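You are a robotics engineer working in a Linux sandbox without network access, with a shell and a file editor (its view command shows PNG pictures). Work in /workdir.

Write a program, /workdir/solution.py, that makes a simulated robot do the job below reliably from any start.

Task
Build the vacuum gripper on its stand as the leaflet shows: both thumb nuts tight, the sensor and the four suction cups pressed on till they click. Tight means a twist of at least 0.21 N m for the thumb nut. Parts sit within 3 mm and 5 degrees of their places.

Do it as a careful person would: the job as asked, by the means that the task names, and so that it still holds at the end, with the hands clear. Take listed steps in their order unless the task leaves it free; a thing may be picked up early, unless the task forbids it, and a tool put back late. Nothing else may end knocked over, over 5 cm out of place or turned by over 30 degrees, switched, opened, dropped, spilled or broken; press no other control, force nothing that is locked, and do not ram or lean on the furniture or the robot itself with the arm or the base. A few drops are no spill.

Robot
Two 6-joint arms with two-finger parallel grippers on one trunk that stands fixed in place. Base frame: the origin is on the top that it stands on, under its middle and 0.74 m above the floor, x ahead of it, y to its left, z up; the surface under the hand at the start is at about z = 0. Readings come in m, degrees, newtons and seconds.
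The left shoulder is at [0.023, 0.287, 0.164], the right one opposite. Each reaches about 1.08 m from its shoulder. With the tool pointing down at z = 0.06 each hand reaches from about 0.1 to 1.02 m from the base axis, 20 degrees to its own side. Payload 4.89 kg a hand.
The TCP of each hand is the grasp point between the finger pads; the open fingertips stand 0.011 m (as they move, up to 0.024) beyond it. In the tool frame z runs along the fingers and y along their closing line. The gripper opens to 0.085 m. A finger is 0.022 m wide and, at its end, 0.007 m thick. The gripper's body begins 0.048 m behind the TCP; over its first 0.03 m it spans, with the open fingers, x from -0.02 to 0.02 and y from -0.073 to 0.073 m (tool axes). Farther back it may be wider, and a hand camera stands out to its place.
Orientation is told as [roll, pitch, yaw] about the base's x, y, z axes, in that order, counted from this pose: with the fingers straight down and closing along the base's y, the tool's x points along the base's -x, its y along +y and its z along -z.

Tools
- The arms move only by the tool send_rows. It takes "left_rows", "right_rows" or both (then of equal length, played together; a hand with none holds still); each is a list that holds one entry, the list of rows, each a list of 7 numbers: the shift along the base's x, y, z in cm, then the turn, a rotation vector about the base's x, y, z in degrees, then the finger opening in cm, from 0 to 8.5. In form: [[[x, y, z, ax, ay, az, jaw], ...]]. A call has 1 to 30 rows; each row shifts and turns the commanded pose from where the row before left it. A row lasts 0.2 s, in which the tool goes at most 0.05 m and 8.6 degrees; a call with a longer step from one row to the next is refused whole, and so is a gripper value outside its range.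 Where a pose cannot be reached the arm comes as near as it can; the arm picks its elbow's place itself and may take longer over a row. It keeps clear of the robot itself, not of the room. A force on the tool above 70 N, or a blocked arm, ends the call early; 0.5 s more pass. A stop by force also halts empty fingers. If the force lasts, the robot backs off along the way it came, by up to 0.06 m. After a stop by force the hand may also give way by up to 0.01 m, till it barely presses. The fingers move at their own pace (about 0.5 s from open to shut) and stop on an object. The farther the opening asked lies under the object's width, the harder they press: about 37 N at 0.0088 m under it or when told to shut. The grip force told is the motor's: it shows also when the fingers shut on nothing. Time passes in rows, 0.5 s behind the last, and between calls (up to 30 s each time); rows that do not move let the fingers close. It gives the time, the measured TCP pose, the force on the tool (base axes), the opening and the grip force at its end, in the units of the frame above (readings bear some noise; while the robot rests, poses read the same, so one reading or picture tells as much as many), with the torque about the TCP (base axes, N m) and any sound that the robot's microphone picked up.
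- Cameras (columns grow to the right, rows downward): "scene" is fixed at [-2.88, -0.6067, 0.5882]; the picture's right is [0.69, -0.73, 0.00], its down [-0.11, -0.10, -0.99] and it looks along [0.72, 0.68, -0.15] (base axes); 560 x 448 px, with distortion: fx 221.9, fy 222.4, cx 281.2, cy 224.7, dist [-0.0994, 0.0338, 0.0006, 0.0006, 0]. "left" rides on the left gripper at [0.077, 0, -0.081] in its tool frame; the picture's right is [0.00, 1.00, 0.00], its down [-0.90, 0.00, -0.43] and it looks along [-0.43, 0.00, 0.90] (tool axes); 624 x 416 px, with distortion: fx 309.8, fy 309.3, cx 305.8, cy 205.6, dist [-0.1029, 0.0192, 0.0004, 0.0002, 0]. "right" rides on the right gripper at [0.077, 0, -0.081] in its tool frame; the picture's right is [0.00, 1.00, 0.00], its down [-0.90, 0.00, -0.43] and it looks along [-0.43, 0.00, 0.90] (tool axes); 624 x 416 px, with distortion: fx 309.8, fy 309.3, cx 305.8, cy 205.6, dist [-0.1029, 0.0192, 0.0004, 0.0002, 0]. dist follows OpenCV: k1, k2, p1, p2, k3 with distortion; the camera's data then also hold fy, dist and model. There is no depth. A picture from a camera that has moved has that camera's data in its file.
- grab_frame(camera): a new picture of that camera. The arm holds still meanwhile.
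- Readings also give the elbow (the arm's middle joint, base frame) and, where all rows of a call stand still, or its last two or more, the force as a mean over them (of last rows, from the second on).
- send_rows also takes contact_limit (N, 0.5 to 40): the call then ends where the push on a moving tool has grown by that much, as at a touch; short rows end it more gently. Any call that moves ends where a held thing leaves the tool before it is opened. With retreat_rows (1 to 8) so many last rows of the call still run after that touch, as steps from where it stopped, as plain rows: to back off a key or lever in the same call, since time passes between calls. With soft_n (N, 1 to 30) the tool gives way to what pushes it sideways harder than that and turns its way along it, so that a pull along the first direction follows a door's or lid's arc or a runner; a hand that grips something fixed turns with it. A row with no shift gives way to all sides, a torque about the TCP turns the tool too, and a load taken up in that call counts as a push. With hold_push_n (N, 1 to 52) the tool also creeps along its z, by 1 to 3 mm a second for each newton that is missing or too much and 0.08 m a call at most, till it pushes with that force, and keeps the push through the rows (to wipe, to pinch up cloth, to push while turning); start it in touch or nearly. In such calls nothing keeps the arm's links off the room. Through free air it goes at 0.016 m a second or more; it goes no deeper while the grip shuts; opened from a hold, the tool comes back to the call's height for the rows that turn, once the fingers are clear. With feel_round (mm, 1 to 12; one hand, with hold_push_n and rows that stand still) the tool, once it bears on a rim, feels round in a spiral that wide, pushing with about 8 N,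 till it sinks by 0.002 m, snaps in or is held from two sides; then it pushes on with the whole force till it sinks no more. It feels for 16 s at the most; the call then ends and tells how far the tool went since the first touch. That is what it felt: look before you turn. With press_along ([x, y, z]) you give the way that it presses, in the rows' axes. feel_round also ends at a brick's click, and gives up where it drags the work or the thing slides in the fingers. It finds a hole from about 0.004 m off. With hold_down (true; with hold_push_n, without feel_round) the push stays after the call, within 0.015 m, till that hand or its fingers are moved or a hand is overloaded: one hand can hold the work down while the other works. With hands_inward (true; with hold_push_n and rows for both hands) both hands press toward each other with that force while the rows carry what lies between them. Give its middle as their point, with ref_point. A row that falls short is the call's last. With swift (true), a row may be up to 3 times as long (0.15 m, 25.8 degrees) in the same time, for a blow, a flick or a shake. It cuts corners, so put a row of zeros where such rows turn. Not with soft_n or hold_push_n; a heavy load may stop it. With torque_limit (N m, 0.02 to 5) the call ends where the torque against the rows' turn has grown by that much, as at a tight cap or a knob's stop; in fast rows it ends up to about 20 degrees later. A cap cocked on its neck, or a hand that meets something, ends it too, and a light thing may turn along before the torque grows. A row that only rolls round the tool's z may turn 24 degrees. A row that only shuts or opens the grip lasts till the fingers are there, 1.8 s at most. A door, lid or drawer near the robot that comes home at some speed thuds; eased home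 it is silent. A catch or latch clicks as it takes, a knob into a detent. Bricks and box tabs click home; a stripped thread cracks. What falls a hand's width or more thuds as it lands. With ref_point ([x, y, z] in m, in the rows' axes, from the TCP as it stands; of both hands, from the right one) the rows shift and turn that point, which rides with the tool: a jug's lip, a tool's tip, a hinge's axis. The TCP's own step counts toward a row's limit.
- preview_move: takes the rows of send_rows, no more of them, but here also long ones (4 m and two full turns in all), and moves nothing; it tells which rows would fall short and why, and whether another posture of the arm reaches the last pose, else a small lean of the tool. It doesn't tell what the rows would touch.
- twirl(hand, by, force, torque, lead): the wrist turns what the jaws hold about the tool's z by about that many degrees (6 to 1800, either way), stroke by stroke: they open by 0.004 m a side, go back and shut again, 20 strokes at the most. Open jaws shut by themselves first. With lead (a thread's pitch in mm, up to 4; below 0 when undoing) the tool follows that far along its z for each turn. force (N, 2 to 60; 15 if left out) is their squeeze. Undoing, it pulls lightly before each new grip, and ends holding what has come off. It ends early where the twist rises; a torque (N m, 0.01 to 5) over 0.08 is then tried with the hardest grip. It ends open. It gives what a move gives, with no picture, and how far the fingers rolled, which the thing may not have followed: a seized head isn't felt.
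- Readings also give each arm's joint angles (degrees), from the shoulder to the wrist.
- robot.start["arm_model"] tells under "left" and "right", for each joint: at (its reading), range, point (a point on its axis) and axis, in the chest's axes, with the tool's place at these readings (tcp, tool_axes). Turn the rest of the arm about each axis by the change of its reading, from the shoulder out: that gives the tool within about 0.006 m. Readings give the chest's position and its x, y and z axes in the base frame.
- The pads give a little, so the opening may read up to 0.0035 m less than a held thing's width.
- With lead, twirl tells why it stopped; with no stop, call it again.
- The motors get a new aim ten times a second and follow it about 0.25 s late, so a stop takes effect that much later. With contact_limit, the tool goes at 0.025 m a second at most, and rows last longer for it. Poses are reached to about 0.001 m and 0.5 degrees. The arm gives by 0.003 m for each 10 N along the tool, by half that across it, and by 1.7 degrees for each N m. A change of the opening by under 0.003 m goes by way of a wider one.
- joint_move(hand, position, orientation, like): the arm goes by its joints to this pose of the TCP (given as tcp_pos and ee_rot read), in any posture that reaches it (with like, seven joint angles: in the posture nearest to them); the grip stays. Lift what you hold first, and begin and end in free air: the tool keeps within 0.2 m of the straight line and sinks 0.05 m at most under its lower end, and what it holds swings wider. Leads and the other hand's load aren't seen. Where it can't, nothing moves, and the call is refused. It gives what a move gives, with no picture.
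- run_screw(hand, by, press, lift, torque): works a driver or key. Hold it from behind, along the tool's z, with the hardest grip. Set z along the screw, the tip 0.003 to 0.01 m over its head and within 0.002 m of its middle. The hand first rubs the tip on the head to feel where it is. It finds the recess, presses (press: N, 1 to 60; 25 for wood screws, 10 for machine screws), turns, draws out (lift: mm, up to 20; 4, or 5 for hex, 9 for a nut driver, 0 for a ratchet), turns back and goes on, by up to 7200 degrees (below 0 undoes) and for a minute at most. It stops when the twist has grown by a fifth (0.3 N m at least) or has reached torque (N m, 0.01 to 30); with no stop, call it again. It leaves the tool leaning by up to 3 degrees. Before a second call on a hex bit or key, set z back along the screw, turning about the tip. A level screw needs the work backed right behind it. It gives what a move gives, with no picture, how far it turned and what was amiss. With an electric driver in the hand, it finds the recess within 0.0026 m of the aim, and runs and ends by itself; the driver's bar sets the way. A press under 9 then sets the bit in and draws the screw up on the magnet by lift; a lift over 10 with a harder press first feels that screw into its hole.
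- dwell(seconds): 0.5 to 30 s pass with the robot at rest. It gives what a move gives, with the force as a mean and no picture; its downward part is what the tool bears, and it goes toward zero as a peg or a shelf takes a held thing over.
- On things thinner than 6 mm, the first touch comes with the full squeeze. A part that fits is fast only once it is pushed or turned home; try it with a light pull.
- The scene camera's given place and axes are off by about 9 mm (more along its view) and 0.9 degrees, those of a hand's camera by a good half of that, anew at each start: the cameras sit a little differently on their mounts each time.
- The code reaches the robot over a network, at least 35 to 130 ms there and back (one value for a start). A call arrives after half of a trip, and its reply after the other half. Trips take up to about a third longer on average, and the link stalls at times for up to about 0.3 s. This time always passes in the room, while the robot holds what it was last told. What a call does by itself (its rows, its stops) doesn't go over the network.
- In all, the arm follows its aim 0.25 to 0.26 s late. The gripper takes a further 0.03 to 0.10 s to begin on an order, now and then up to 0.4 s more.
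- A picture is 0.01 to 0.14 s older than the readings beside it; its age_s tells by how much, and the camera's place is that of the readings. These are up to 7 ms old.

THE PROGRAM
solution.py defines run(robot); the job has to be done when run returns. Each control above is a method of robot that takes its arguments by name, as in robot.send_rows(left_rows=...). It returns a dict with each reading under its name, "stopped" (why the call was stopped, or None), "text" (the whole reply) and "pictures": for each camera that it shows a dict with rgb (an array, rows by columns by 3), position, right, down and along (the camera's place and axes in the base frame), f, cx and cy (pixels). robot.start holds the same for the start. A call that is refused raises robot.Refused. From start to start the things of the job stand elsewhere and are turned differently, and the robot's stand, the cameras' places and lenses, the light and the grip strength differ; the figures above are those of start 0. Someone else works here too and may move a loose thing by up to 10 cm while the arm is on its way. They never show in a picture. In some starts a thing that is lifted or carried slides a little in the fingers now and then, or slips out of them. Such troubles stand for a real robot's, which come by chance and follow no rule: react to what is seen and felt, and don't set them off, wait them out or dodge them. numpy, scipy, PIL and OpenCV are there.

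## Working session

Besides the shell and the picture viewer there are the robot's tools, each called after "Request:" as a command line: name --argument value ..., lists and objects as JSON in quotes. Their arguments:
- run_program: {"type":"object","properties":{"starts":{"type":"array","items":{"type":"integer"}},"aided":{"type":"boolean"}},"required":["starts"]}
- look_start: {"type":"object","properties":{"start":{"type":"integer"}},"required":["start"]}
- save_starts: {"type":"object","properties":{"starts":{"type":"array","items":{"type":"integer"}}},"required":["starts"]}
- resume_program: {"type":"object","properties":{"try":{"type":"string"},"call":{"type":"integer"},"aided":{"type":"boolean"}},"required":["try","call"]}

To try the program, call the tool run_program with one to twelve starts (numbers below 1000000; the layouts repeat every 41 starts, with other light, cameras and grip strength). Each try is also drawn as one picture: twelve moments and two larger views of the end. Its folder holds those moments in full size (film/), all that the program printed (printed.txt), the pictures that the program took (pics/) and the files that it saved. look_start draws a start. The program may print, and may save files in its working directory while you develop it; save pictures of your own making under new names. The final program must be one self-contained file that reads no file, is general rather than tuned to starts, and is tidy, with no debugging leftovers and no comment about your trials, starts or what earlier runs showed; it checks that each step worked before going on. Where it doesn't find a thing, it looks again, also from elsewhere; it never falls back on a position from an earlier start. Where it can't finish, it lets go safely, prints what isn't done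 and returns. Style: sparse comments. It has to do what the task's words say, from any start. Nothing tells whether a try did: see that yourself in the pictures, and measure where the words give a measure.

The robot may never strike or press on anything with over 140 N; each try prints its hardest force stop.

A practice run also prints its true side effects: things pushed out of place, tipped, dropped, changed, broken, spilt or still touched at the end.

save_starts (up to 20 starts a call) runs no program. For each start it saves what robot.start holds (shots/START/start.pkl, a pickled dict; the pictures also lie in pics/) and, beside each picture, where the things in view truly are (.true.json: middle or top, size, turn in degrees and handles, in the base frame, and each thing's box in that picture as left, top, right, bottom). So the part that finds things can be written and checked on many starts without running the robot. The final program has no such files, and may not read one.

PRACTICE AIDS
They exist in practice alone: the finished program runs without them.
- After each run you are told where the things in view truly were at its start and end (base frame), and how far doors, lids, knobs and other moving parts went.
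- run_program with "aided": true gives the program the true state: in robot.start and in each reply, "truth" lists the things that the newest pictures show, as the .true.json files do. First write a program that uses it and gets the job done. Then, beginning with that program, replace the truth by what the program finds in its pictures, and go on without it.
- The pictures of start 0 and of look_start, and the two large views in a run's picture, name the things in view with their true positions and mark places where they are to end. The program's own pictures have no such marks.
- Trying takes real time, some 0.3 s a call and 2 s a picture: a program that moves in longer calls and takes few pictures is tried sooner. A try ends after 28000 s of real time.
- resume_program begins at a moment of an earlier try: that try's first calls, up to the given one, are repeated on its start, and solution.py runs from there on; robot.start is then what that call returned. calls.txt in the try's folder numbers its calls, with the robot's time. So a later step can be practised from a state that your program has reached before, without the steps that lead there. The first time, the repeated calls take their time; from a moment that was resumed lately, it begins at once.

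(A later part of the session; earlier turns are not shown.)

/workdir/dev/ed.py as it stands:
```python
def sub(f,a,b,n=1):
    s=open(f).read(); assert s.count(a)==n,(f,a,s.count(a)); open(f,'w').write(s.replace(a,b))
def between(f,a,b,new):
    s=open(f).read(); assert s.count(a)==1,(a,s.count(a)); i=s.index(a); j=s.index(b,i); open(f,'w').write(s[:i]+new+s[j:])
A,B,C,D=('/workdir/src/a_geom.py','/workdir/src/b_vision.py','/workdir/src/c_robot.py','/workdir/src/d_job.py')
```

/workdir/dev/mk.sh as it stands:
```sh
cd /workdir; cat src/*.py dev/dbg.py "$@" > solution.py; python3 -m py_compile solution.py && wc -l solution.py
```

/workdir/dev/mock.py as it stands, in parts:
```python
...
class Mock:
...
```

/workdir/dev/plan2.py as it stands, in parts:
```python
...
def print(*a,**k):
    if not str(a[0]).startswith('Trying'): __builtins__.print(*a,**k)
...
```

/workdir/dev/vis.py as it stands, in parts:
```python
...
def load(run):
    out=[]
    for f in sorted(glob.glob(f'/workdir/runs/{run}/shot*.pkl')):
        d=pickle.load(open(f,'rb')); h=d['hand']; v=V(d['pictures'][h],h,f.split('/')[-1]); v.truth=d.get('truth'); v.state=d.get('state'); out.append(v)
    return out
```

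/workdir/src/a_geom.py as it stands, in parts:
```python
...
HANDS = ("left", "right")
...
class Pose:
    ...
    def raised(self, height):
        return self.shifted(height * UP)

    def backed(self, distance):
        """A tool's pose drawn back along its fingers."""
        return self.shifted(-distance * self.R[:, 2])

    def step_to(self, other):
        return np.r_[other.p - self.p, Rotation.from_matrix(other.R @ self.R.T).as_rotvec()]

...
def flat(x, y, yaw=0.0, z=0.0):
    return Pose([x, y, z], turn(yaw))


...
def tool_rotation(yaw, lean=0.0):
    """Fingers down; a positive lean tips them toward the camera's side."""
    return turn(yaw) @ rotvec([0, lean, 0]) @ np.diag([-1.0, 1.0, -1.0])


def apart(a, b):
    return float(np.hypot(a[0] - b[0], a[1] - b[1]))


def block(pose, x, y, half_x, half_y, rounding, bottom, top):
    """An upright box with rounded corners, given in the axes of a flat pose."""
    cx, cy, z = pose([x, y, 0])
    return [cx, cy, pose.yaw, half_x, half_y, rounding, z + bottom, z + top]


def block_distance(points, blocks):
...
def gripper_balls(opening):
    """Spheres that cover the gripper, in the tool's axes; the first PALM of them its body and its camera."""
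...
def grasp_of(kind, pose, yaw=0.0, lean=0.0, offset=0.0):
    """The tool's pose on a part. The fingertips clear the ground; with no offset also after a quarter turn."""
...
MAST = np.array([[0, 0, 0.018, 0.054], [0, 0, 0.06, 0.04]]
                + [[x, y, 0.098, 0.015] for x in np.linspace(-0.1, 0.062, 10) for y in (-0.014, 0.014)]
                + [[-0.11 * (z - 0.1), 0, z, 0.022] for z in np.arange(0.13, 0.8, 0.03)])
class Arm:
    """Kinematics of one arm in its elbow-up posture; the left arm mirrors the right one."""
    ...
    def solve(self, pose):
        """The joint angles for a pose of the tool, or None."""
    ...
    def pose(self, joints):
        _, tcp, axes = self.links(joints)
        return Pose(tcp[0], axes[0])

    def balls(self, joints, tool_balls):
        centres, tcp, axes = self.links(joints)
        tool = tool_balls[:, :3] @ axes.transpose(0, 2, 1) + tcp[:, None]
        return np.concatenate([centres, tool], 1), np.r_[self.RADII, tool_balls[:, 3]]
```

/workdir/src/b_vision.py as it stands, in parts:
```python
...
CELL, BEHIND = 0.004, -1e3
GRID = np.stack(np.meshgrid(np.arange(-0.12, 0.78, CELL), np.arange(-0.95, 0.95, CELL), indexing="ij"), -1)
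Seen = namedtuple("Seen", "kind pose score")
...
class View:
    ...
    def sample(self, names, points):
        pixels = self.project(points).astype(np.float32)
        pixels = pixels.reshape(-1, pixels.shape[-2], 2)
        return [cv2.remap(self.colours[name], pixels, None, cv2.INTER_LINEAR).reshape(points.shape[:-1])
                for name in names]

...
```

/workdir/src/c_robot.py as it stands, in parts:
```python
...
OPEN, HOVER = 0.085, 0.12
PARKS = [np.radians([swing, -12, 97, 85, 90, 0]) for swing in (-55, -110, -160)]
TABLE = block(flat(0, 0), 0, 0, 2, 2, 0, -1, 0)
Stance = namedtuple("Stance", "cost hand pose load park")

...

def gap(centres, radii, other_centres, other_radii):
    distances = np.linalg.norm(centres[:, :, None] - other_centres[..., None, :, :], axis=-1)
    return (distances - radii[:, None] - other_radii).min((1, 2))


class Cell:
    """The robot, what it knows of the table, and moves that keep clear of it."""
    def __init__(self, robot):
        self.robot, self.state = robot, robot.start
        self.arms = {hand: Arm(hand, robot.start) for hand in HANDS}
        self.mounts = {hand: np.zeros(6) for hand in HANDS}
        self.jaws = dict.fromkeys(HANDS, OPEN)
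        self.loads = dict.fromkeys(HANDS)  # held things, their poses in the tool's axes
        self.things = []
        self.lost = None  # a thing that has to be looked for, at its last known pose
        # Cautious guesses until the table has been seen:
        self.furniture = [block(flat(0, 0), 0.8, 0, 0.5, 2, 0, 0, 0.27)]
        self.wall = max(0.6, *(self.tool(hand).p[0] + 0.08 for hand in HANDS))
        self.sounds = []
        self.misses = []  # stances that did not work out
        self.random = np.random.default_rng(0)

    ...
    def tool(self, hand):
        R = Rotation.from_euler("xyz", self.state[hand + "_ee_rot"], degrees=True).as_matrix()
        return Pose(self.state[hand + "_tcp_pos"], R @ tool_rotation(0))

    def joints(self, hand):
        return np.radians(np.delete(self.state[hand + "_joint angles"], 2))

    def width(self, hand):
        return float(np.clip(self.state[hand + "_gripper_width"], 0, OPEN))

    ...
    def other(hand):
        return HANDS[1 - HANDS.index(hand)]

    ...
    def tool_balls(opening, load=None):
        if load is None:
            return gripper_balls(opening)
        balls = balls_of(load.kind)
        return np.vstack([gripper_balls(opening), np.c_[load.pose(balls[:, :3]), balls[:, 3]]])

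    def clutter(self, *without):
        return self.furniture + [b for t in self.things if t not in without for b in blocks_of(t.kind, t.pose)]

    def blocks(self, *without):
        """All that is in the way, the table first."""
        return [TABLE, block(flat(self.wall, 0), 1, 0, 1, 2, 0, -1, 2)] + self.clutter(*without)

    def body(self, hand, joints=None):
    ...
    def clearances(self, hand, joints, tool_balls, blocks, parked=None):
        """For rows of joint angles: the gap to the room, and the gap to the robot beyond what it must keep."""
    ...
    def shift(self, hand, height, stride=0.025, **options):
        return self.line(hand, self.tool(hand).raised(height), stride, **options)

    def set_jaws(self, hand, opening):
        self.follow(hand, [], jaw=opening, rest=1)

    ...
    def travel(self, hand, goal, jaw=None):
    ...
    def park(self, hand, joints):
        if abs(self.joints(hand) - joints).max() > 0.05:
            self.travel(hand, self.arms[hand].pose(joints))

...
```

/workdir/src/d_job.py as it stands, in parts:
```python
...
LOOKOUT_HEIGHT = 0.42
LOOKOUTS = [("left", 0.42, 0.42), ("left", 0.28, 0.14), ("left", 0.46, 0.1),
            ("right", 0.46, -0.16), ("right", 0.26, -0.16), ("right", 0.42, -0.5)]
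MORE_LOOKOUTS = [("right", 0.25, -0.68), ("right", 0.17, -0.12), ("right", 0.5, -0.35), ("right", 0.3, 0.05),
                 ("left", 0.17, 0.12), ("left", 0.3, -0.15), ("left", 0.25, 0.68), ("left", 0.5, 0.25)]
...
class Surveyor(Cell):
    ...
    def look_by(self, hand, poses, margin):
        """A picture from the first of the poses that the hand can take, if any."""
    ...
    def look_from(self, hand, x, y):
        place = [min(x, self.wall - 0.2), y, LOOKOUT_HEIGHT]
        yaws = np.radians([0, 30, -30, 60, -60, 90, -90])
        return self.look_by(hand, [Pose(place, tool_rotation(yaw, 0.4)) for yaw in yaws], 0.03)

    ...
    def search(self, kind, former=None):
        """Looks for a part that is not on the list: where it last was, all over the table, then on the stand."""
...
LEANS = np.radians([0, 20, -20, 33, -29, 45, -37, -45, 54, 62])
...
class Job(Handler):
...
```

```bash
cd /workdir && cat > dev/u2.py <<'E'
exec(open('/workdir/dev/mock.py').read())
import re
out=pickle.load(open('runs/014_start0/self.pkl','rb')); c=Cell(Mock())
n=len(Arm.RADII)
def pairs(h,q,w,qo):
    C,r=c.arms[h].balls(q,gripper_balls(w)); C=C[0]
    O,ro=c.arms[c.other(h)].balls(qo,gripper_balls(OPEN)); O=O[0]
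    res={}
    def g(name,A,ra,B,rb,oa):
        d=np.linalg.norm(A[:,None]-B,axis=-1)-ra[:,None]-rb; i,j=np.unravel_index(d.argmin(),d.shape); res[name]=(round(1e3*d.min()),i+oa-n,j)
    g('own',C[22:],r[22:],C[1:10],r[1:10],22); g('foot',C[22:],r[22:],C[:1],r[:1],22)
    g('oth',C[3:],r[3:],O[1:],ro[1:],3); g('ofoot',C[3:],r[3:],O[:1],ro[:1],3)
    g('mast',C[3:],r[3:],MAST[:,:3],MAST[:,3],3)
    return {k:tuple(int(x) for x in v) for k,v in res.items() if v[0]<(30 if k=='mast' else 55)}
ok=[];bad=[]
for h,path,w,qo,t in out:
    if 'short' in t:
        row=int(re.search(r'\(row (\d+)',t).group(1)); d=float(re.search(r'short by ([\d.]+) m',t).group(1))
        if row<=16: continue
        q=c.arms[h].solve(c.arms[h].pose(path[row-1]).raised(d))
        bad.append((h,row,d,pairs(h,q,w,qo)))
    else:
        R={}
        for q in path[15:]:
            for k,v in pairs(h,q,w,qo).items():
                if k not in R or v<R[k]: R[k]=v
        ok.append((h,R))
for b in bad: print(b)
for k in('own','foot','oth','ofoot','mast'):
    print(k,sorted(R[k] for h,R in ok if k in R)[:14])
E
python3 dev/u2.py
```

```text
('right', 25, 0.004, {'own': (39, -5, 4), 'foot': (40, 19, 0)})
('right', 25, 0.005, {'own': (40, -5, 4)})
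('right', 18, 0.015, {'own': (15, 19, 3)})
('right', 17, 0.021, {'own': (30, 19, 1)})
('right', 23, 0.02, {'own': (19, 0, 3)})
('right', 21, 0.014, {'own': (19, 0, 3)})
('right', 25, 0.004, {'own': (37, -5, 4)})
('right', 17, 0.014, {'own': (18, 8, 3)})
('right', 25, 0.006, {'own': (39, -5, 4)})
('right', 25, 0.004, {'own': (40, -5, 4)})
('right', 17, 0.011, {'own': (27, 19, 1)})
('right', 17, 0.02, {'own': (21, 19, 3)})
('right', 17, 0.009, {'own': (19, 8, 3)})
('right', 25, 0.005, {'own': (38, -5, 4)})
('right', 23, 0.013, {'own': (35, 19, 0), 'foot': (34, 19, 0)})
('right', 18, 0.008, {'own': (24, 8, 3)})
('right', 25, 0.005, {'own': (40, -5, 4)})
('right', 17, 0.015, {'own': (20, 19, 3)})
('right', 17, 0.02, {'own': (26, 19, 3)})
('right', 18, 0.022, {'own': (22, 8, 3)})
('right', 18, 0.006, {'own': (26, 12, 3)})
('right', 24, 0.006, {'mast': (-14, 23, 20)})
('right', 22, 0.015, {'own': (29, 12, 3)})
('left', 23, 0.011, {'oth': (35, 0, 1), 'ofoot': (33, 19, 0)})
('left', 19, 0.011, {'oth': (25, 12, 1)})
('left', 18, 0.009, {'oth': (24, 23, 1)})
('left', 23, 0.012, {'oth': (31, 12, 0), 'ofoot': (41, 5, 0)})
('left', 25, 0.007, {'oth': (47, 24, 0), 'ofoot': (48, 23, 0)})
('left', 18, 0.011, {'oth': (28, 23, 1)})
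('left', 25, 0.011, {'oth': (42, 13, 0), 'ofoot': (44, 12, 0)})
('left', 21, 0.006, {'oth': (28, 13, 1)})
('left', 19, 0.011, {'oth': (29, 12, 1)})
('left', 23, 0.02, {'oth': (27, 19, 0), 'ofoot': (30, 19, 0)})
('left', 17, 0.014, {'oth': (37, 23, 1)})
('left', 18, 0.018, {'oth': (32, 23, 1)})
('left', 19, 0.006, {'oth': (36, 23, 1), 'mast': (27, -17, 33)})
('left', 22, 0.009, {'oth': (22, 0, 1)})
('left', 23, 0.02, {'oth': (33, 12, 0), 'ofoot': (35, 5, 0)})
('left', 25, 0.007, {'oth': (43, 25, 0), 'ofoot': (46, 23, 0), 'mast': (22, -17, 32)})
('left', 24, 0.011, {'oth': (31, 14, 1), 'ofoot': (39, 8, 0)})
('left', 25, 0.008, {'oth': (42, 13, 0), 'ofoot': (43, 12, 0)})
('left', 25, 0.012, {'oth': (40, 24, 0), 'ofoot': (44, 23, 0)})
('left', 23, 0.02, {'oth': (10, 0, 1), 'ofoot': (33, 8, 0)})
own [(19, 0, 3), (21, 0, 2), (23, 0, 3), (26, 19, 3), (27, 0, 2), (28, 0, 2), (30, 0, 2), (30, 8, 3), (32, 0, 3), (32, 8, 3), (34, -5, 3), (34, -5, 3), (34, 0, 2), (35, 19, 3)]
foot [(37, 19, 0), (48, 19, 0), (49, 8, 0), (52, 8, 0)]
oth [(10, 0, 1), (19, 0, 1), (22, 0, 1), (34, 0, 1), (39, 0, 1), (40, 0, 1), (42, 24, 0), (47, 0, 1)]
ofoot [(31, 19, 0), (36, 23, 0), (41, 19, 0), (49, 0, 0), (52, 19, 0)]
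mast [(-16, 14, 20), (-10, 14, 20), (-7, 24, 20), (-4, 0, 21), (-4, 19, 19), (-3, 6, 20), (-2, 2, 21), (-1, 19, 21), (3, 9, 18), (5, 17, 20), (6, 9, 20), (9, 0, 20), (9, 0, 20), (10, 18, 20)]
```

```bash
cd /workdir && cp -r src bak/src_035 && cat > dev/e1.py <<'E'
exec(open('/workdir/dev/ed.py').read())
sub(C,'''        self.furniture = [block(flat(0, 0), 0.8, 0, 0.5, 2, 0, 0, 0.27)]
        self.wall = max(0.6, *(self.tool(hand).p[0] + 0.08 for hand in HANDS))
''','''        self.furniture = [UNSEEN_AHEAD] + UNSEEN_BEHIND
        self.walls = [wall(max(0.6, *(self.tool(hand).p[0] + 0.08 for hand in HANDS)), 1), wall(-0.15, -1)]
''')
sub(C,'''        return [TABLE, block(flat(self.wall, 0), 1, 0, 1, 2, 0, -1, 2)] + self.clutter(*without)
''','''        return [TABLE] + self.walls + self.clutter(*without)
''')
sub(C,'''Stance = namedtuple(''','''UNSEEN_AHEAD = block(flat(0, 0), 0.8, 0, 0.5, 2, 0, 0, 0.27)
UNSEEN_BEHIND = [block(flat(-0.5 - 0.57 * z, 0), 0, 0, 0.49, 2, 0, 0, z) for z in np.arange(0.06, 0.29, 0.03)]
Stance = namedtuple(''')
sub(C,'''def gap(''','''def wall(x, side):
    return block(flat(x, 0), side, 0, 1, 2, 0, -1, 2)


def gap(''')
sub(B,"np.arange(-0.12, 0.78, CELL)","np.arange(-0.32, 0.78, CELL)")
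sub(D,'''        place = [min(x, self.wall - 0.2), y, LOOKOUT_HEIGHT]
''','''        place = np.array([x, y, LOOKOUT_HEIGHT])
        place[0] -= max(0.2 - block_distance(place, self.walls), 0)
''')
E
python3 dev/e1.py; cat > dev/x_data.py <<'E'

import re
def run(robot):
    j=Job(robot); c=j
    L=np.array(robot.start['left_tcp_pos'])
    rev=np.allclose(L,[0.618,0.002,0.296],atol=0.004); near=np.allclose(L,[0.545,0.135,0.308],atol=0.003)
    for h in HANDS: j.shift(h,max(LOOKOUT_HEIGHT-j.tool(h).p[2],0),jaw=OPEN)
    for s in LOOKOUTS: print(s,len(j.look_from(*s)),end=' ')
    if rev:
        j.walls=j.walls[1:]; j.furniture=UNSEEN_BEHIND
        for s in MORE_LOOKOUTS: print(s,len(j.look_from(*s)),end=' ')
        for h,x,y in [('left',0.25,0.14),('left',0.3,0.0),('left',0.3,0.45),('left',0.2,0.68),('right',0.25,-0.14),('right',0.3,0),('right',0.3,-0.45),('right',0.2,-0.68)]:
            print(h,x,y,len(j.look_by(h,[Pose([x,y,0.42],tool_rotation(a,0.85)) for a in (0,0.4,-0.4)],0.03)),end=' ')
        return
    if not near: return
    j.walls=j.walls[:1]; j.furniture=[UNSEEN_AHEAD]
    out=[]; rng=np.random.default_rng(2)
    def probe(h,n,sample):
        arm=c.arms[h]; k=0
        for _ in range(20000):
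            P,w=sample()
            qs=[arm.solve(P.backed(z)) for z in np.linspace(0.14,0,11)]
            if any(q is None for q in qs): continue
            balls=c.tool_balls(w); cl=c.clearances(h,np.array(qs),balls,[TABLE])[1]
            if cl[0]<0.0 or not -0.04<cl.min()<0.004: continue
            path=np.vstack([np.linspace(c.joints(h),qs[0],16)[1:],qs[1:]])
            if c.clearances(h,path[:15],balls,[TABLE])[1].min()<0.0: continue
            poses=[arm.pose(q) for q in path]; steps=[a.step_to(b) for a,b in zip([c.tool(h)]+poses,poses)]
            rows=[[*map(float,np.r_[100*s[:3],np.degrees(s[3:])]),100*float(w)] for s in steps]
            try: t=robot.preview_move(**{h+'_rows':[rows]})['text']
            except robot.Refused as e: t='refused '+str(e)
            out.append((h,path,w,c.joints(c.other(h)),t,c.width(h))); k+=1
            if k>=n: break
        pickle.dump(out,open('self.pkl','wb'))
    def near_base():
        r=rng.uniform(0.095,0.15); a=rng.uniform(-0.8,2.0)
        kind=rng.choice(['nut','cup']); part=flat(0.06+r*np.cos(a),-0.42+r*np.sin(a))
        return grasp_of(kind,part,rng.uniform(-3.14,3.14),rng.choice(LEANS)),opening[0]
    opening=[0.051]
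    c.park('left',PARKS[2]); c.travel('right',Pose([0.4,-0.35,0.4],tool_rotation(0)),jaw=0.051)
    probe('right',130,near_base)
    opening[0]=0.0; c.set_jaws('right',0); probe('right',50,near_base)
    opening[0]=0.051
    c.park('right',PARKS[2]); c.travel('left',Pose([0.4,0.1,0.4],tool_rotation(0)),jaw=0.051)
    probe('left',150,near_base)
    opening[0]=0.0; c.set_jaws('left',0); probe('left',50,near_base)
E
sh dev/mk.sh dev/x_data.py
```

```text
1864 solution.py
```

Request:
run_program --starts '[26,30,24,20,21,22,23,25,27,28,29,31]' --aided true

```text
start 26: the program ran to its end; ended at 108 s after 404 calls; force stops 0; side effects: none; picture: runs/037_start26/film.png
truly, at the start (base frame, m): gripper frame middle [0.398, 0.377, 0.017], turned 79.0 degrees; thumb nut middle [0.171, -0.377, 0.01], turned -120.0 degrees; thumb nut middle [0.231, -0.228, 0.01], turned 140.0 degrees; carton sensor middle [0.218, -0.309, 0.019], turned -63.0 degrees; suction cup middle [0.382, -0.1, 0.021], turned 146.0 degrees; suction cup middle [0.42, -0.357, 0.021], turned 161.0 degrees; suction cup middle [0.299, -0.32, 0.021], turned -119.0 degrees; leaflet middle [0.631, 0.004, 0.133], turned -79.0 degrees; parts bin middle [0.675, -0.46, 0.038], turned -92.0 degrees; parts bin middle [0.675, -0.6, 0.038], turned -87.0 degrees; sensor rest middle [0.4, -0.26, 0.007], turned -90.0 degrees
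truly, at the end (base frame, m): gripper frame middle [0.398, 0.377, 0.017], turned 79.0 degrees; thumb nut middle [0.171, -0.377, 0.01], turned -120.0 degrees; thumb nut middle [0.231, -0.228, 0.01], turned 140.0 degrees; carton sensor middle [0.218, -0.309, 0.019], turned -63.0 degrees; suction cup middle [0.166, -0.052, 0.021], turned -117.0 degrees; suction cup middle [0.382, -0.1, 0.021], turned 146.0 degrees; suction cup middle [0.42, -0.357, 0.021], turned 161.0 degrees; suction cup middle [0.299, -0.32, 0.021], turned -119.0 degrees; leaflet middle [0.631, 0.004, 0.133], turned -79.0 degrees
('left', 0.42, 0.42) 1 ('left', 0.28, 0.14) 0 ('left', 0.46, 0.1) 1 ('right', 0.46, -0.16) 1 ('right', 0.26, -0.16) 0 ('right', 0.42, -0.5) 1

start 30: the program ran to its end; ended at 74 s after 48 calls; force stops 0; side effects: none; picture: runs/037_start30/film.png
truly, at the start (base frame, m): gripper frame middle [0.299, -0.522, 0.017], turned -106.0 degrees; thumb nut middle [0.132, -0.139, 0.01], turned 88.0 degrees; thumb nut middle [0.042, 0.084, 0.01], turned -91.0 degrees; carton sensor middle [0.22, 0.154, 0.019], turned -179.0 degrees; suction cup middle [0.407, 0.105, 0.021], turned 31.0 degrees; suction cup middle [0.359, -0.108, 0.021], turned -25.0 degrees; suction cup middle [0.177, -0.015, 0.021], turned -34.0 degrees; suction cup middle [0.052, -0.191, 0.021], turned 140.0 degrees
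truly, at the end (base frame, m): gripper frame middle [0.299, -0.522, 0.017], turned -106.0 degrees; thumb nut middle [0.132, -0.139, 0.01], turned 88.0 degrees; thumb nut middle [0.042, 0.084, 0.01], turned -91.0 degrees; carton sensor middle [0.22, 0.154, 0.019], turned -179.0 degrees; suction cup middle [0.407, 0.105, 0.021], turned 31.0 degrees; suction cup middle [0.359, -0.108, 0.021], turned -25.0 degrees; suction cup middle [0.177, -0.015, 0.021], turned -34.0 degrees; suction cup middle [0.052, -0.191, 0.021], turned 140.0 degrees
('left', 0.42, 0.42) 1 ('left', 0.28, 0.14) 0 ('left', 0.46, 0.1) 1 ('right', 0.46, -0.16) 1 ('right', 0.26, -0.16) 0 ('right', 0.42, -0.5) 1 ('right', 0.25, -0.68) 1 ('right', 0.17, -0.12) 0 ('right', 0.5, -0.35) 1 ('right', 0.3, 0.05) 0 ('left', 0.17, 0.12) 0 ('left', 0.3, -0.15) 0 ('left', 0.25, 0.68) 1 ('left', 0.5, 0.25) 1 left 0.25 0.14 1 left 0.3 0.0 0 left 0.3 0.45 1 left 0.2 0.68 1 right 0.25 -0.14 1 right 0.3 0 0 right 0.3 -0.45 1 right 0.2 -0.68 1

start 24: the program ran to its end; ended at 30 s after 16 calls; force stops 0; side effects: none; picture: runs/037_start24/film.png
truly, at the start (base frame, m): gripper frame middle [0.333, 0.227, 0.017], turned 172.0 degrees; thumb nut middle [0.392, -0.277, 0.01], turned 5.0 degrees; carton sensor middle [0.467, -0.332, 0.019], turned -138.0 degrees; suction cup middle [0.391, 0.052, 0.021], turned -107.0 degrees; suction cup middle [0.479, 0.004, 0.021], turned -14.0 degrees; leaflet middle [0.647, 0.02, 0.133], turned -96.0 degrees; sensor rest middle [0.4, -0.16, 0.007], turned -90.0 degrees; parts bin middle [0.675, -0.36, 0.038], turned -92.0 degrees
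truly, at the end (base frame, m): gripper frame middle [0.333, 0.227, 0.017], turned 172.0 degrees; thumb nut middle [0.029, -0.187, 0.01], turned -162.0 degrees; thumb nut middle [0.392, -0.277, 0.01], turned 5.0 degrees; carton sensor middle [0.467, -0.332, 0.019], turned -138.0 degrees; suction cup middle [0.391, 0.052, 0.021], turned -107.0 degrees; suction cup middle [0.128, 0.011, 0.021], turned -26.0 degrees; suction cup middle [0.246, -0.073, 0.021], turned 32.0 degrees; suction cup middle [0.479, 0.004, 0.021], turned -14.0 degrees
('left', 0.42, 0.42) 1 ('left', 0.28, 0.14) 0 ('left', 0.46, 0.1) 1 ('right', 0.46, -0.16) 1 ('right', 0.26, -0.16) 0 ('right', 0.42, -0.5) 1

start 20: the program ran to its end; ended at 28 s after 16 calls; force stops 0; side effects: none; picture: runs/037_start20/film.png
truly, at the start (base frame, m): gripper frame middle [0.206, 0.251, 0.017], turned -104.0 degrees; thumb nut middle [0.428, -0.409, 0.01], turned 46.0 degrees; thumb nut middle [0.338, -0.173, 0.01], turned 116.0 degrees; suction cup middle [0.33, -0.5, 0.021], turned 178.0 degrees; suction cup middle [0.421, -0.118, 0.021], turned -143.0 degrees; suction cup middle [0.109, -0.155, 0.021], turned 132.0 degrees; sensor rest middle [0.4, -0.26, 0.007], turned -90.0 degrees; leaflet middle [0.633, -0.083, 0.133], turned -84.0 degrees; parts bin middle [0.675, -0.46, 0.038], turned -92.0 degrees; parts bin middle [0.675, -0.6, 0.038], turned -87.0 degrees
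truly, at the end (base frame, m): gripper frame middle [0.206, 0.251, 0.017], turned -104.0 degrees; thumb nut middle [0.428, -0.409, 0.01], turned 46.0 degrees; thumb nut middle [0.338, -0.173, 0.01], turned 116.0 degrees; carton sensor middle [0.271, -0.115, 0.019], turned -121.0 degrees; suction cup middle [0.155, -0.269, 0.021], turned 8.0 degrees; suction cup middle [0.33, -0.5, 0.021], turned 178.0 degrees; suction cup middle [0.421, -0.118, 0.021], turned -143.0 degrees; suction cup middle [0.109, -0.155, 0.021], turned 132.0 degrees
('left', 0.42, 0.42) 1 ('left', 0.28, 0.14) 0 ('left', 0.46, 0.1) 1 ('right', 0.46, -0.16) 1 ('right', 0.26, -0.16) 0 ('right', 0.42, -0.5) 1

start 21: the program ran to its end; ended at 29 s after 16 calls; force stops 0; side effects: none; picture: runs/037_start21/film.png
truly, at the start (base frame, m): gripper frame middle [0.397, 0.252, 0.017], turned -91.0 degrees; leaflet middle [0.602, 0.105, 0.133], turned -89.0 degrees; parts bin middle [0.625, -0.31, 0.038], turned -92.0 degrees; parts bin middle [0.625, -0.45, 0.038], turned -87.0 degrees
truly, at the end (base frame, m): gripper frame middle [0.397, 0.252, 0.017], turned -91.0 degrees; thumb nut middle [0.071, -0.076, 0.01], turned 21.0 degrees; thumb nut middle [0.226, -0.002, 0.01], turned -139.0 degrees; carton sensor middle [0.081, 0.083, 0.019], turned -32.0 degrees; suction cup middle [0.293, -0.286, 0.021], turned 138.0 degrees; suction cup middle [0.344, -0.196, 0.021], turned -178.0 degrees; suction cup middle [0.346, 0.021, 0.021], turned 178.0 degrees; suction cup middle [0.248, -0.205, 0.021], turned 113.0 degrees
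('left', 0.42, 0.42) 1 ('left', 0.28, 0.14) 0 ('left', 0.46, 0.1) 1 ('right', 0.46, -0.16) 1 ('right', 0.26, -0.16) 0 ('right', 0.42, -0.5) 1

start 22: the program ran to its end; ended at 29 s after 16 calls; force stops 0; side effects: none; picture: runs/037_start22/film.png
truly, at the start (base frame, m): gripper frame middle [0.255, 0.334, 0.017], turned 125.0 degrees; thumb nut middle [0.484, -0.146, 0.01], turned -145.0 degrees; carton sensor middle [0.408, -0.148, 0.019], turned 121.0 degrees; suction cup middle [0.53, -0.237, 0.021], turned -19.0 degrees; suction cup middle [0.187, -0.245, 0.021], turned -38.0 degrees; suction cup middle [0.213, -0.141, 0.021], turned -8.0 degrees; suction cup middle [0.035, -0.209, 0.021], turned 47.0 degrees; leaflet middle [0.561, 0.113, 0.133], turned -99.0 degrees; parts bin middle [0.625, -0.46, 0.038], turned -92.0 degrees; parts bin middle [0.625, -0.6, 0.038], turned -87.0 degrees; sensor rest middle [0.35, -0.26, 0.007], turned -90.0 degrees
truly, at the end (base frame, m): gripper frame middle [0.255, 0.334, 0.017], turned 125.0 degrees; thumb nut middle [0.288, -0.471, 0.01], turned -90.0 degrees; thumb nut middle [0.484, -0.146, 0.01], turned -145.0 degrees; carton sensor middle [0.408, -0.148, 0.019], turned 121.0 degrees; suction cup middle [0.53, -0.237, 0.021], turned -19.0 degrees; suction cup middle [0.187, -0.245, 0.021], turned -38.0 degrees; suction cup middle [0.213, -0.141, 0.021], turned -8.0 degrees; suction cup middle [0.035, -0.209, 0.021], turned 47.0 degrees
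('left', 0.42, 0.42) 1 ('left', 0.28, 0.14) 0 ('left', 0.46, 0.1) 1 ('right', 0.46, -0.16) 1 ('right', 0.26, -0.16) 0 ('right', 0.42, -0.5) 1

start 23: the program ran to its end; ended at 30 s after 16 calls; force stops 0; side effects: none; picture: runs/037_start23/film.png
truly, at the start (base frame, m): gripper frame middle [0.288, 0.286, 0.017], turned -64.0 degrees; thumb nut middle [0.202, -0.173, 0.01], turned -96.0 degrees; thumb nut middle [0.037, -0.165, 0.01], turned -124.0 degrees; carton sensor middle [0.248, -0.103, 0.019], turned -86.0 degrees; suction cup middle [0.49, 0.024, 0.021], turned -98.0 degrees; suction cup middle [0.308, -0.097, 0.021], turned 10.0 degrees; suction cup middle [0.422, -0.288, 0.021], turned -12.0 degrees; suction cup middle [0.415, 0.061, 0.021], turned -129.0 degrees; leaflet middle [0.666, 0.007, 0.133], turned -89.0 degrees; parts bin middle [0.675, -0.41, 0.038], turned -92.0 degrees; sensor rest middle [0.4, -0.21, 0.007], turned -90.0 degrees
truly, at the end (base frame, m): gripper frame middle [0.288, 0.286, 0.017], turned -64.0 degrees; thumb nut middle [0.202, -0.173, 0.01], turned -96.0 degrees; thumb nut middle [0.037, -0.165, 0.01], turned -124.0 degrees; carton sensor middle [0.248, -0.103, 0.019], turned -86.0 degrees; suction cup middle [0.49, 0.024, 0.021], turned -98.0 degrees; suction cup middle [0.308, -0.097, 0.021], turned 10.0 degrees; suction cup middle [0.422, -0.288, 0.021], turned -12.0 degrees; suction cup middle [0.415, 0.061, 0.021], turned -129.0 degrees
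('left', 0.42, 0.42) 1 ('left', 0.28, 0.14) 0 ('left', 0.46, 0.1) 1 ('right', 0.46, -0.16) 1 ('right', 0.26, -0.16) 0 ('right', 0.42, -0.5) 1

start 25: the program ran to its end; ended at 28 s after 16 calls; force stops 0; side effects: none; picture: runs/037_start25/film.png
truly, at the start (base frame, m): gripper frame middle [0.324, 0.251, 0.017], turned 166.0 degrees; carton sensor middle [0.432, -0.047, 0.019], turned 33.0 degrees; suction cup middle [0.384, -0.316, 0.021], turned 70.0 degrees; suction cup middle [0.524, -0.27, 0.021], turned -59.0 degrees; suction cup middle [0.407, 0.033, 0.021], turned 92.0 degrees; suction cup middle [0.049, -0.095, 0.021], turned 75.0 degrees; leaflet middle [0.603, 0.117, 0.133], turned -94.0 degrees; sensor rest middle [0.4, -0.21, 0.007], turned -90.0 degrees; parts bin middle [0.675, -0.41, 0.038], turned -92.0 degrees
truly, at the end (base frame, m): gripper frame middle [0.324, 0.251, 0.017], turned 166.0 degrees; thumb nut middle [0.287, -0.152, 0.01], turned -7.0 degrees; thumb nut middle [0.186, -0.058, 0.01], turned -78.0 degrees; carton sensor middle [0.432, -0.047, 0.019], turned 33.0 degrees; suction cup middle [0.384, -0.316, 0.021], turned 70.0 degrees; suction cup middle [0.524, -0.27, 0.021], turned -59.0 degrees; suction cup middle [0.407, 0.033, 0.021], turned 92.0 degrees; suction cup middle [0.049, -0.095, 0.021], turned 75.0 degrees
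('left', 0.42, 0.42) 1 ('left', 0.28, 0.14) 0 ('left', 0.46, 0.1) 1 ('right', 0.46, -0.16) 1 ('right', 0.26, -0.16) 0 ('right', 0.42, -0.5) 1

start 27: the program ran to its end; ended at 28 s after 16 calls; force stops 0; side effects: none; picture: runs/037_start27/film.png
truly, at the start (base frame, m): gripper frame middle [0.285, 0.245, 0.017], turned 149.0 degrees; thumb nut middle [0.549, -0.311, 0.01], turned 144.0 degrees; carton sensor middle [0.253, -0.159, 0.019], turned 133.0 degrees; suction cup middle [0.413, -0.158, 0.021], turned -178.0 degrees; suction cup middle [0.247, -0.31, 0.021], turned -23.0 degrees; suction cup middle [0.323, -0.168, 0.021], turned 175.0 degrees; leaflet middle [0.608, 0.079, 0.133], turned -89.0 degrees; parts bin middle [0.675, -0.46, 0.038], turned -92.0 degrees; parts bin middle [0.675, -0.6, 0.038], turned -87.0 degrees; sensor rest middle [0.4, -0.26, 0.007], turned -90.0 degrees
truly, at the end (base frame, m): gripper frame middle [0.285, 0.245, 0.017], turned 149.0 degrees; thumb nut middle [0.045, -0.238, 0.01], turned -112.0 degrees; thumb nut middle [0.549, -0.311, 0.01], turned 144.0 degrees; carton sensor middle [0.253, -0.159, 0.019], turned 133.0 degrees; suction cup middle [0.413, -0.158, 0.021], turned -178.0 degrees; suction cup middle [0.181, -0.013, 0.021], turned -105.0 degrees; suction cup middle [0.247, -0.31, 0.021], turned -23.0 degrees; suction cup middle [0.323, -0.168, 0.021], turned 175.0 degrees
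('left', 0.42, 0.42) 1 ('left', 0.28, 0.14) 0 ('left', 0.46, 0.1) 1 ('right', 0.46, -0.16) 1 ('right', 0.26, -0.16) 0 ('right', 0.42, -0.5) 1

start 28: the program ran to its end; ended at 29 s after 16 calls; force stops 0; side effects: none; picture: runs/037_start28/film.png
truly, at the start (base frame, m): gripper frame middle [0.291, 0.425, 0.017], turned -102.0 degrees; carton sensor middle [0.402, -0.357, 0.019], turned -22.0 degrees; suction cup middle [0.452, -0.257, 0.021], turned 47.0 degrees; suction cup middle [0.532, -0.125, 0.021], turned 74.0 degrees; leaflet middle [0.649, 0.136, 0.133], turned -93.0 degrees; sensor rest middle [0.4, -0.11, 0.007], turned -90.0 degrees; parts bin middle [0.675, -0.31, 0.038], turned -92.0 degrees
truly, at the end (base frame, m): gripper frame middle [0.291, 0.425, 0.017], turned -102.0 degrees; thumb nut middle [0.077, -0.209, 0.01], turned 165.0 degrees; thumb nut middle [0.3, -0.117, 0.01], turned 100.0 degrees; carton sensor middle [0.402, -0.357, 0.019], turned -22.0 degrees; suction cup middle [0.383, -0.025, 0.021], turned -10.0 degrees; suction cup middle [0.452, -0.257, 0.021], turned 47.0 degrees; suction cup middle [0.278, -0.013, 0.021], turned -171.0 degrees; suction cup middle [0.532, -0.125, 0.021], turned 74.0 degrees
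('left', 0.42, 0.42) 1 ('left', 0.28, 0.14) 0 ('left', 0.46, 0.1) 1 ('right', 0.46, -0.16) 1 ('right', 0.26, -0.16) 0 ('right', 0.42, -0.5) 1

start 29: the program ran to its end; ended at 28 s after 16 calls; force stops 0; side effects: none; picture: runs/037_start29/film.png
truly, at the start (base frame, m): gripper frame middle [0.198, 0.118, 0.017], turned 52.0 degrees; thumb nut middle [0.373, -0.552, 0.01], turned -96.0 degrees; thumb nut middle [0.404, -0.2, 0.01], turned -42.0 degrees; carton sensor middle [0.193, -0.48, 0.019], turned 143.0 degrees; suction cup middle [0.378, 0.063, 0.021], turned 73.0 degrees; suction cup middle [0.492, -0.226, 0.021], turned -144.0 degrees; suction cup middle [0.399, -0.476, 0.021], turned 146.0 degrees; leaflet middle [0.654, -0.016, 0.133], turned -89.0 degrees; sensor rest middle [0.4, -0.36, 0.007], turned -90.0 degrees
truly, at the end (base frame, m): gripper frame middle [0.198, 0.118, 0.017], turned 52.0 degrees; thumb nut middle [0.373, -0.552, 0.01], turned -96.0 degrees; thumb nut middle [0.404, -0.2, 0.01], turned -42.0 degrees; carton sensor middle [0.193, -0.48, 0.019], turned 143.0 degrees; suction cup middle [0.378, 0.063, 0.021], turned 73.0 degrees; suction cup middle [0.492, -0.226, 0.021], turned -144.0 degrees; suction cup middle [0.134, -0.08, 0.021], turned 123.0 degrees; suction cup middle [0.399, -0.476, 0.021], turned 146.0 degrees; sensor rest middle [0.4, -0.36, 0.007], turned -90.0 degrees
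('left', 0.42, 0.42) 1 ('left', 0.28, 0.14) 0 ('left', 0.46, 0.1) 1 ('right', 0.46, -0.16) 1 ('right', 0.26, -0.16) 0 ('right', 0.42, -0.5) 1

start 31: the program ran to its end; ended at 28 s after 16 calls; force stops 0; side effects: none; picture: runs/037_start31/film.png
truly, at the start (base frame, m): gripper frame middle [0.288, 0.412, 0.017], turned -126.0 degrees; thumb nut middle [0.357, -0.214, 0.01], turned 7.0 degrees; thumb nut middle [0.483, -0.095, 0.01], turned 63.0 degrees; suction cup middle [0.315, -0.304, 0.021], turned -115.0 degrees; suction cup middle [0.293, -0.045, 0.021], turned 24.0 degrees; suction cup middle [0.442, 0.072, 0.021], turned -123.0 degrees; leaflet middle [0.633, 0.202, 0.133], turned -97.0 degrees; sensor rest middle [0.4, -0.11, 0.007], turned -90.0 degrees; parts bin middle [0.675, -0.31, 0.038], turned -92.0 degrees
truly, at the end (base frame, m): gripper frame middle [0.288, 0.412, 0.017], turned -126.0 degrees; thumb nut middle [0.357, -0.214, 0.01], turned 7.0 degrees; thumb nut middle [0.483, -0.095, 0.01], turned 63.0 degrees; carton sensor middle [0.094, 0.099, 0.019], turned 65.0 degrees; suction cup middle [0.213, -0.018, 0.021], turned 18.0 degrees; suction cup middle [0.315, -0.304, 0.021], turned -115.0 degrees; suction cup middle [0.293, -0.045, 0.021], turned 24.0 degrees; suction cup middle [0.442, 0.072, 0.021], turned -123.0 degrees
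('left', 0.42, 0.42) 1 ('left', 0.28, 0.14) 0 ('left', 0.46, 0.1) 1 ('right', 0.46, -0.16) 1 ('right', 0.26, -0.16) 0 ('right', 0.42, -0.5) 1
```

```bash
cd /workdir && cat > dev/u3.py <<'E'
exec(open('/workdir/dev/mock.py').read())
import re,collections
out=pickle.load(open('runs/037_start26/self.pkl','rb')); c=Cell(Mock())
print(len(out),collections.Counter((o[0],o[2],'short' in o[4]) for o in out))
n=len(Arm.RADII)
for h,w in product(HANDS,(0.051,0.0)):
    rows=[]
    for hh,path,ww,qo,t,_ in out:
        if (hh,ww)!=(h,w): continue
        P=c.arms[h].pose(path[-1]); r=apart(P.p,[0.06,-0.42]); 
        cl=c.clearances(h,path[15:],gripper_balls(w),[TABLE],qo)[1].min()
        row=int(re.search(r'\(row (\d+)',t).group(1)) if 'short' in t else 99
        rows.append((round(1e3*cl),round(1e3*r),180-round(np.degrees(P.tilt)),row))
    print(h,w,'ok',sorted(r[:3] for r in rows if r[3]==99)[:30]); print('   bad',sorted(r for r in rows if r[3]<99)[-30:])
E
python3 dev/u3.py
```

```text
380 Counter({('left', 0.051, False): 83, ('right', 0.051, False): 82, ('left', 0.051, True): 67, ('right', 0.051, True): 48, ('right', 0.0, False): 29, ('left', 0.0, False): 26, ('left', 0.0, True): 24, ('right', 0.0, True): 21})
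left 0.051 ok [(-32, 141, 20), (-30, 127, 54), (-30, 145, 0), (-29, 130, 29), (-28, 141, 0), (-27, 126, 54), (-27, 135, 20), (-27, 135, 45), (-27, 136, 62), (-26, 132, 45), (-25, 129, 37), (-25, 132, 20), (-24, 121, 62), (-24, 126, 37), (-22, 129, 37), (-22, 138, 20), (-22, 138, 54), (-21, 125, 33), (-21, 141, 20), (-21, 146, 20), (-20, 140, 20), (-20, 141, 20), (-20, 141, 62), (-20, 145, 54), (-19, 130, 20), (-19, 133, 20), (-19, 134, 29), (-19, 148, 20), (-18, 123, 45), (-18, 129, 37)]
   bad [(-30, 129, 37, 25), (-30, 132, 37, 24), (-30, 134, 54, 24), (-30, 135, 54, 25), (-29, 122, 29, 24), (-29, 135, 62, 24), (-28, 137, 62, 25), (-27, 123, 29, 25), (-27, 128, 45, 25), (-27, 131, 20, 24), (-27, 134, 37, 24), (-27, 137, 54, 25), (-27, 139, 33, 24), (-27, 142, 33, 23), (-26, 132, 29, 24), (-26, 136, 20, 23), (-26, 139, 29, 24), (-26, 149, 37, 23), (-25, 138, 29, 25), (-25, 142, 20, 24), (-24, 124, 33, 25), (-24, 131, 20, 25), (-24, 139, 45, 24), (-22, 141, 20, 24), (-22, 147, 37, 24), (-21, 142, 20, 23), (-21, 150, 20, 24), (-19, 144, 20, 24), (-18, 150, 20, 24), (-16, 147, 33, 25)]
left 0.0 ok [(-32, 112, 29), (-29, 112, 20), (-29, 137, 0), (-28, 121, 45), (-27, 114, 20), (-26, 122, 54), (-23, 120, 33), (-22, 119, 20), (-18, 126, 29), (-14, 136, 45), (-13, 131, 29), (-12, 139, 62), (-11, 130, 20), (-10, 133, 20), (-10, 136, 33), (-7, 135, 20), (-7, 136, 45), (-4, 139, 29), (-3, 151, 37), (-1, 145, 62), (-1, 148, 29), (1, 146, 33), (1, 146, 45), (1, 148, 54), (1, 150, 62), (4, 147, 29)]
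   bad [(-40, 122, 45, 23), (-39, 102, 20, 22), (-39, 105, 54, 23), (-39, 110, 62, 25), (-38, 132, 45, 22), (-38, 137, 33, 25), (-37, 111, 54, 24), (-37, 117, 20, 22), (-36, 104, 37, 23), (-36, 109, 45, 24), (-36, 112, 54, 24), (-35, 106, 29, 22), (-35, 111, 45, 24), (-34, 134, 37, 24), (-33, 115, 62, 25), (-33, 119, 29, 24), (-32, 113, 45, 24), (-32, 115, 45, 25), (-32, 144, 54, 22), (-29, 128, 29, 25), (-27, 115, 20, 24), (-26, 123, 45, 24), (-19, 127, 62, 25), (-17, 136, 37, 25)]
right 0.051 ok [(-35, 128, 33), (-28, 116, 45), (-24, 119, 33), (-22, 125, 45), (-22, 130, 62), (-22, 131, 45), (-21, 122, 45), (-20, 125, 54), (-20, 135, 62), (-19, 150, 33), (-18, 138, 54), (-18, 146, 20), (-17, 121, 62), (-17, 135, 62), (-17, 138, 45), (-16, 117, 45), (-16, 121, 54), (-16, 124, 45), (-16, 126, 33), (-16, 128, 29), (-16, 139, 37), (-16, 140, 54), (-14, 126, 37), (-14, 131, 33), (-14, 135, 33), (-14, 139, 62), (-14, 140, 29), (-13, 122, 45), (-13, 138, 45), (-12, 125, 54)]
   bad [(-32, 112, 45, 24), (-31, 104, 45, 24), (-31, 108, 37, 25), (-30, 117, 54, 25), (-30, 120, 33, 23), (-29, 112, 37, 24), (-29, 120, 62, 24), (-29, 127, 62, 23), (-29, 151, 45, 25), (-28, 105, 37, 24), (-28, 109, 29, 24), (-28, 109, 45, 24), (-28, 113, 45, 25), (-28, 115, 37, 24), (-28, 115, 54, 24), (-28, 119, 45, 24), (-27, 123, 29, 24), (-26, 133, 45, 25), (-25, 106, 45, 24), (-25, 127, 45, 24), (-25, 132, 54, 23), (-24, 108, 45, 24), (-24, 109, 37, 24), (-24, 120, 37, 24), (-23, 109, 45, 25), (-21, 134, 37, 25), (-21, 135, 45, 25), (-18, 125, 45, 25), (-17, 115, 62, 25), (-16, 140, 62, 24)]
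right 0.0 ok [(-31, 108, 45), (-30, 109, 45), (-25, 129, 33), (-23, 114, 37), (-22, 114, 54), (-21, 117, 37), (-19, 118, 37), (-19, 118, 37), (-19, 119, 62), (-17, 123, 62), (-16, 121, 62), (-14, 127, 62), (-14, 131, 29), (-13, 130, 45), (-12, 123, 62), (-12, 129, 62), (-9, 129, 45), (-8, 129, 37), (-8, 131, 62), (-6, 133, 54), (-5, 148, 33), (-4, 135, 62), (-3, 133, 33), (-3, 150, 37), (-2, 142, 29), (-1, 135, 45), (-1, 145, 33), (2, 142, 54), (4, 143, 45)]
   bad [(-39, 120, 29, 22), (-37, 101, 37, 23), (-36, 105, 54, 24), (-35, 104, 62, 24), (-34, 103, 37, 24), (-34, 107, 62, 24), (-34, 135, 54, 24), (-33, 105, 37, 23), (-33, 105, 45, 23), (-32, 106, 45, 24), (-31, 109, 54, 24), (-30, 140, 20, 23), (-30, 141, 20, 23), (-29, 110, 45, 24), (-27, 131, 29, 24), (-26, 138, 54, 25), (-25, 111, 29, 24), (-22, 117, 45, 25), (-22, 118, 62, 25), (-22, 133, 29, 24), (-12, 142, 20, 25)]
```

```bash
cd /workdir && cat > dev/u4.py <<'E'
exec(open('/workdir/dev/mock.py').read())
import re,collections
from scipy.optimize import minimize
out=[o[:5] for f in('runs/037_start26/self.pkl','runs/014_start0/self.pkl') for o in pickle.load(open(f,'rb'))]; c=Cell(Mock())
n=len(Arm.RADII); S=[]
for h,path,w,qo,t in out:
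    row=int(re.search(r'\(row (\d+)',t).group(1)) if 'short' in t else 99
    if row<=16 or 'refused' in t: continue
    for i in range(15,min(row,len(path))): S.append((h,path[i],w,qo,i+1<row))
tg={'wrist':list(range(22,n)),'cam':[n,n+1],'back':[n+2],'body':[n+3,n+4],'tip':[n+5+s*11+i for s in(0,1) for i in (0,3)],'pad':[n+5+s*11+i for s in(0,1) for i in (1,2,4,5)],'mid':[n+5+s*11+6 for s in(0,1)],'mid2':[n+5+s*11+7 for s in(0,1)],'kn':[n+5+s*11+i for s in(0,1) for i in(8,9)],'palm':[n+5+s*11+10 for s in(0,1)]}
F=[];Y=[];H=[]
for h,q,w,qo,ok in S:
    C,r=c.arms[h].balls(q,gripper_balls(w)); C=C[0]
    O,ro=c.arms['right'].balls(q if h=='right' else qo,gripper_balls(OPEN)); O=O[0]
    if gap(C[None,3:],r[3:],MAST[:,:3],MAST[:,3])[0]<0.0: continue
    og=[(np.array([[0.06,-0.42,z] for z in zs]),np.full(len(zs),0.06)) for zs in([0.0,0.02,0.04],[0.06,0.08,0.1],[0.12,0.14,0.164,0.18])]+[(O[3:5],ro[3:5]),(O[5:10],ro[5:10])]
    F.append([[gap(C[None,i],r[i],*o)[0] for o in og] for i in tg.values()]); Y.append(ok); H.append(h)
F=np.array(F)*1e3;Y=np.array(Y);H=np.array(H); print(F.shape,(~Y).sum())
pickle.dump((F,Y,H,list(tg)),open('/tmp/F.pkl','wb'))
for h in HANDS:
    m=H==h; print(h,'least gap among the feasible (rows tool, columns foot, low column, column, shoulder, upper arm)')
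    for k,v in zip(tg,F[m&Y].min(0)): print('  ',k,v.round())
def loss(x,T=1.0):
    d=F-x[:10,None]-np.r_[0,x[10:]]; m=-T*np.log(np.exp(-d.clip(-50,100)/T).sum((1,2)))
    return np.logaddexp(0,-np.where(Y,1,-1)*m/1.5).sum()+1e-3*((x[:10]-25)**2).sum()+1e-3*(x[10:]**2).sum()
x=minimize(loss,np.r_[np.full(10,25.),np.zeros(4)]).x; print(dict(zip(tg,x.round())),x[10:].round())
m=(F-x[:10,None]-np.r_[0,x[10:]]).min((1,2)); print('ok',np.sort(m[Y])[:20].round(),'bad',np.sort(m[~Y])[-20:].round())
E
python3 dev/u4.py
```

```text
(5497, 10, 5) 198
left least gap among the feasible (rows tool, columns foot, low column, column, shoulder, upper arm)
   wrist [135.  90.  46.  91.  91.]
   cam [53. 24.  9. 15. 46.]
   back [52. 23. 19. 25. 63.]
   body [78. 47. 33. 48. 86.]
   tip [30. 28. 28. 49. 97.]
   pad [35. 34. 32. 49. 97.]
   mid [39. 32. 29. 49. 96.]
   mid2 [36. 29. 23. 44. 92.]
   kn [39. 23. 23. 34. 79.]
   palm [55. 38. 29. 35. 86.]
right least gap among the feasible (rows tool, columns foot, low column, column, shoulder, upper arm)
   wrist [153. 116.  84.  34.  35.]
   cam [77. 40. 23.  5. 51.]
   back [88. 61. 49. 20. 85.]
   body [101.  88.  81.  49. 109.]
   tip [24. 31. 26. 16. 64.]
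   pad [31. 36. 35. 25. 69.]
   mid [44. 45. 48. 35. 80.]
   mid2 [43. 42. 54. 31. 80.]
   kn [46. 46. 56. 29. 84.]
   palm [ 63.  61.  66.  36. 102.]
{'wrist': np.float64(30.0), 'cam': np.float64(16.0), 'back': np.float64(20.0), 'body': np.float64(25.0), 'tip': np.float64(20.0), 'pad': np.float64(34.0), 'mid': np.float64(24.0), 'mid2': np.float64(24.0), 'kn': np.float64(26.0), 'palm': np.float64(25.0)} [ 9. -3. -3.  6.]
ok [-12. -10.  -9.  -9.  -9.  -9.  -9.  -8.  -7.  -7.  -7.  -7.  -6.  -6.  -6.  -5.  -5.  -5.  -5.  -5.] bad [ 5.  5.  6.  6.  6.  6.  6.  6.  6.  6.  6.  7.  7.  7.  8.  9.  9.  9. 12. 14.]
```

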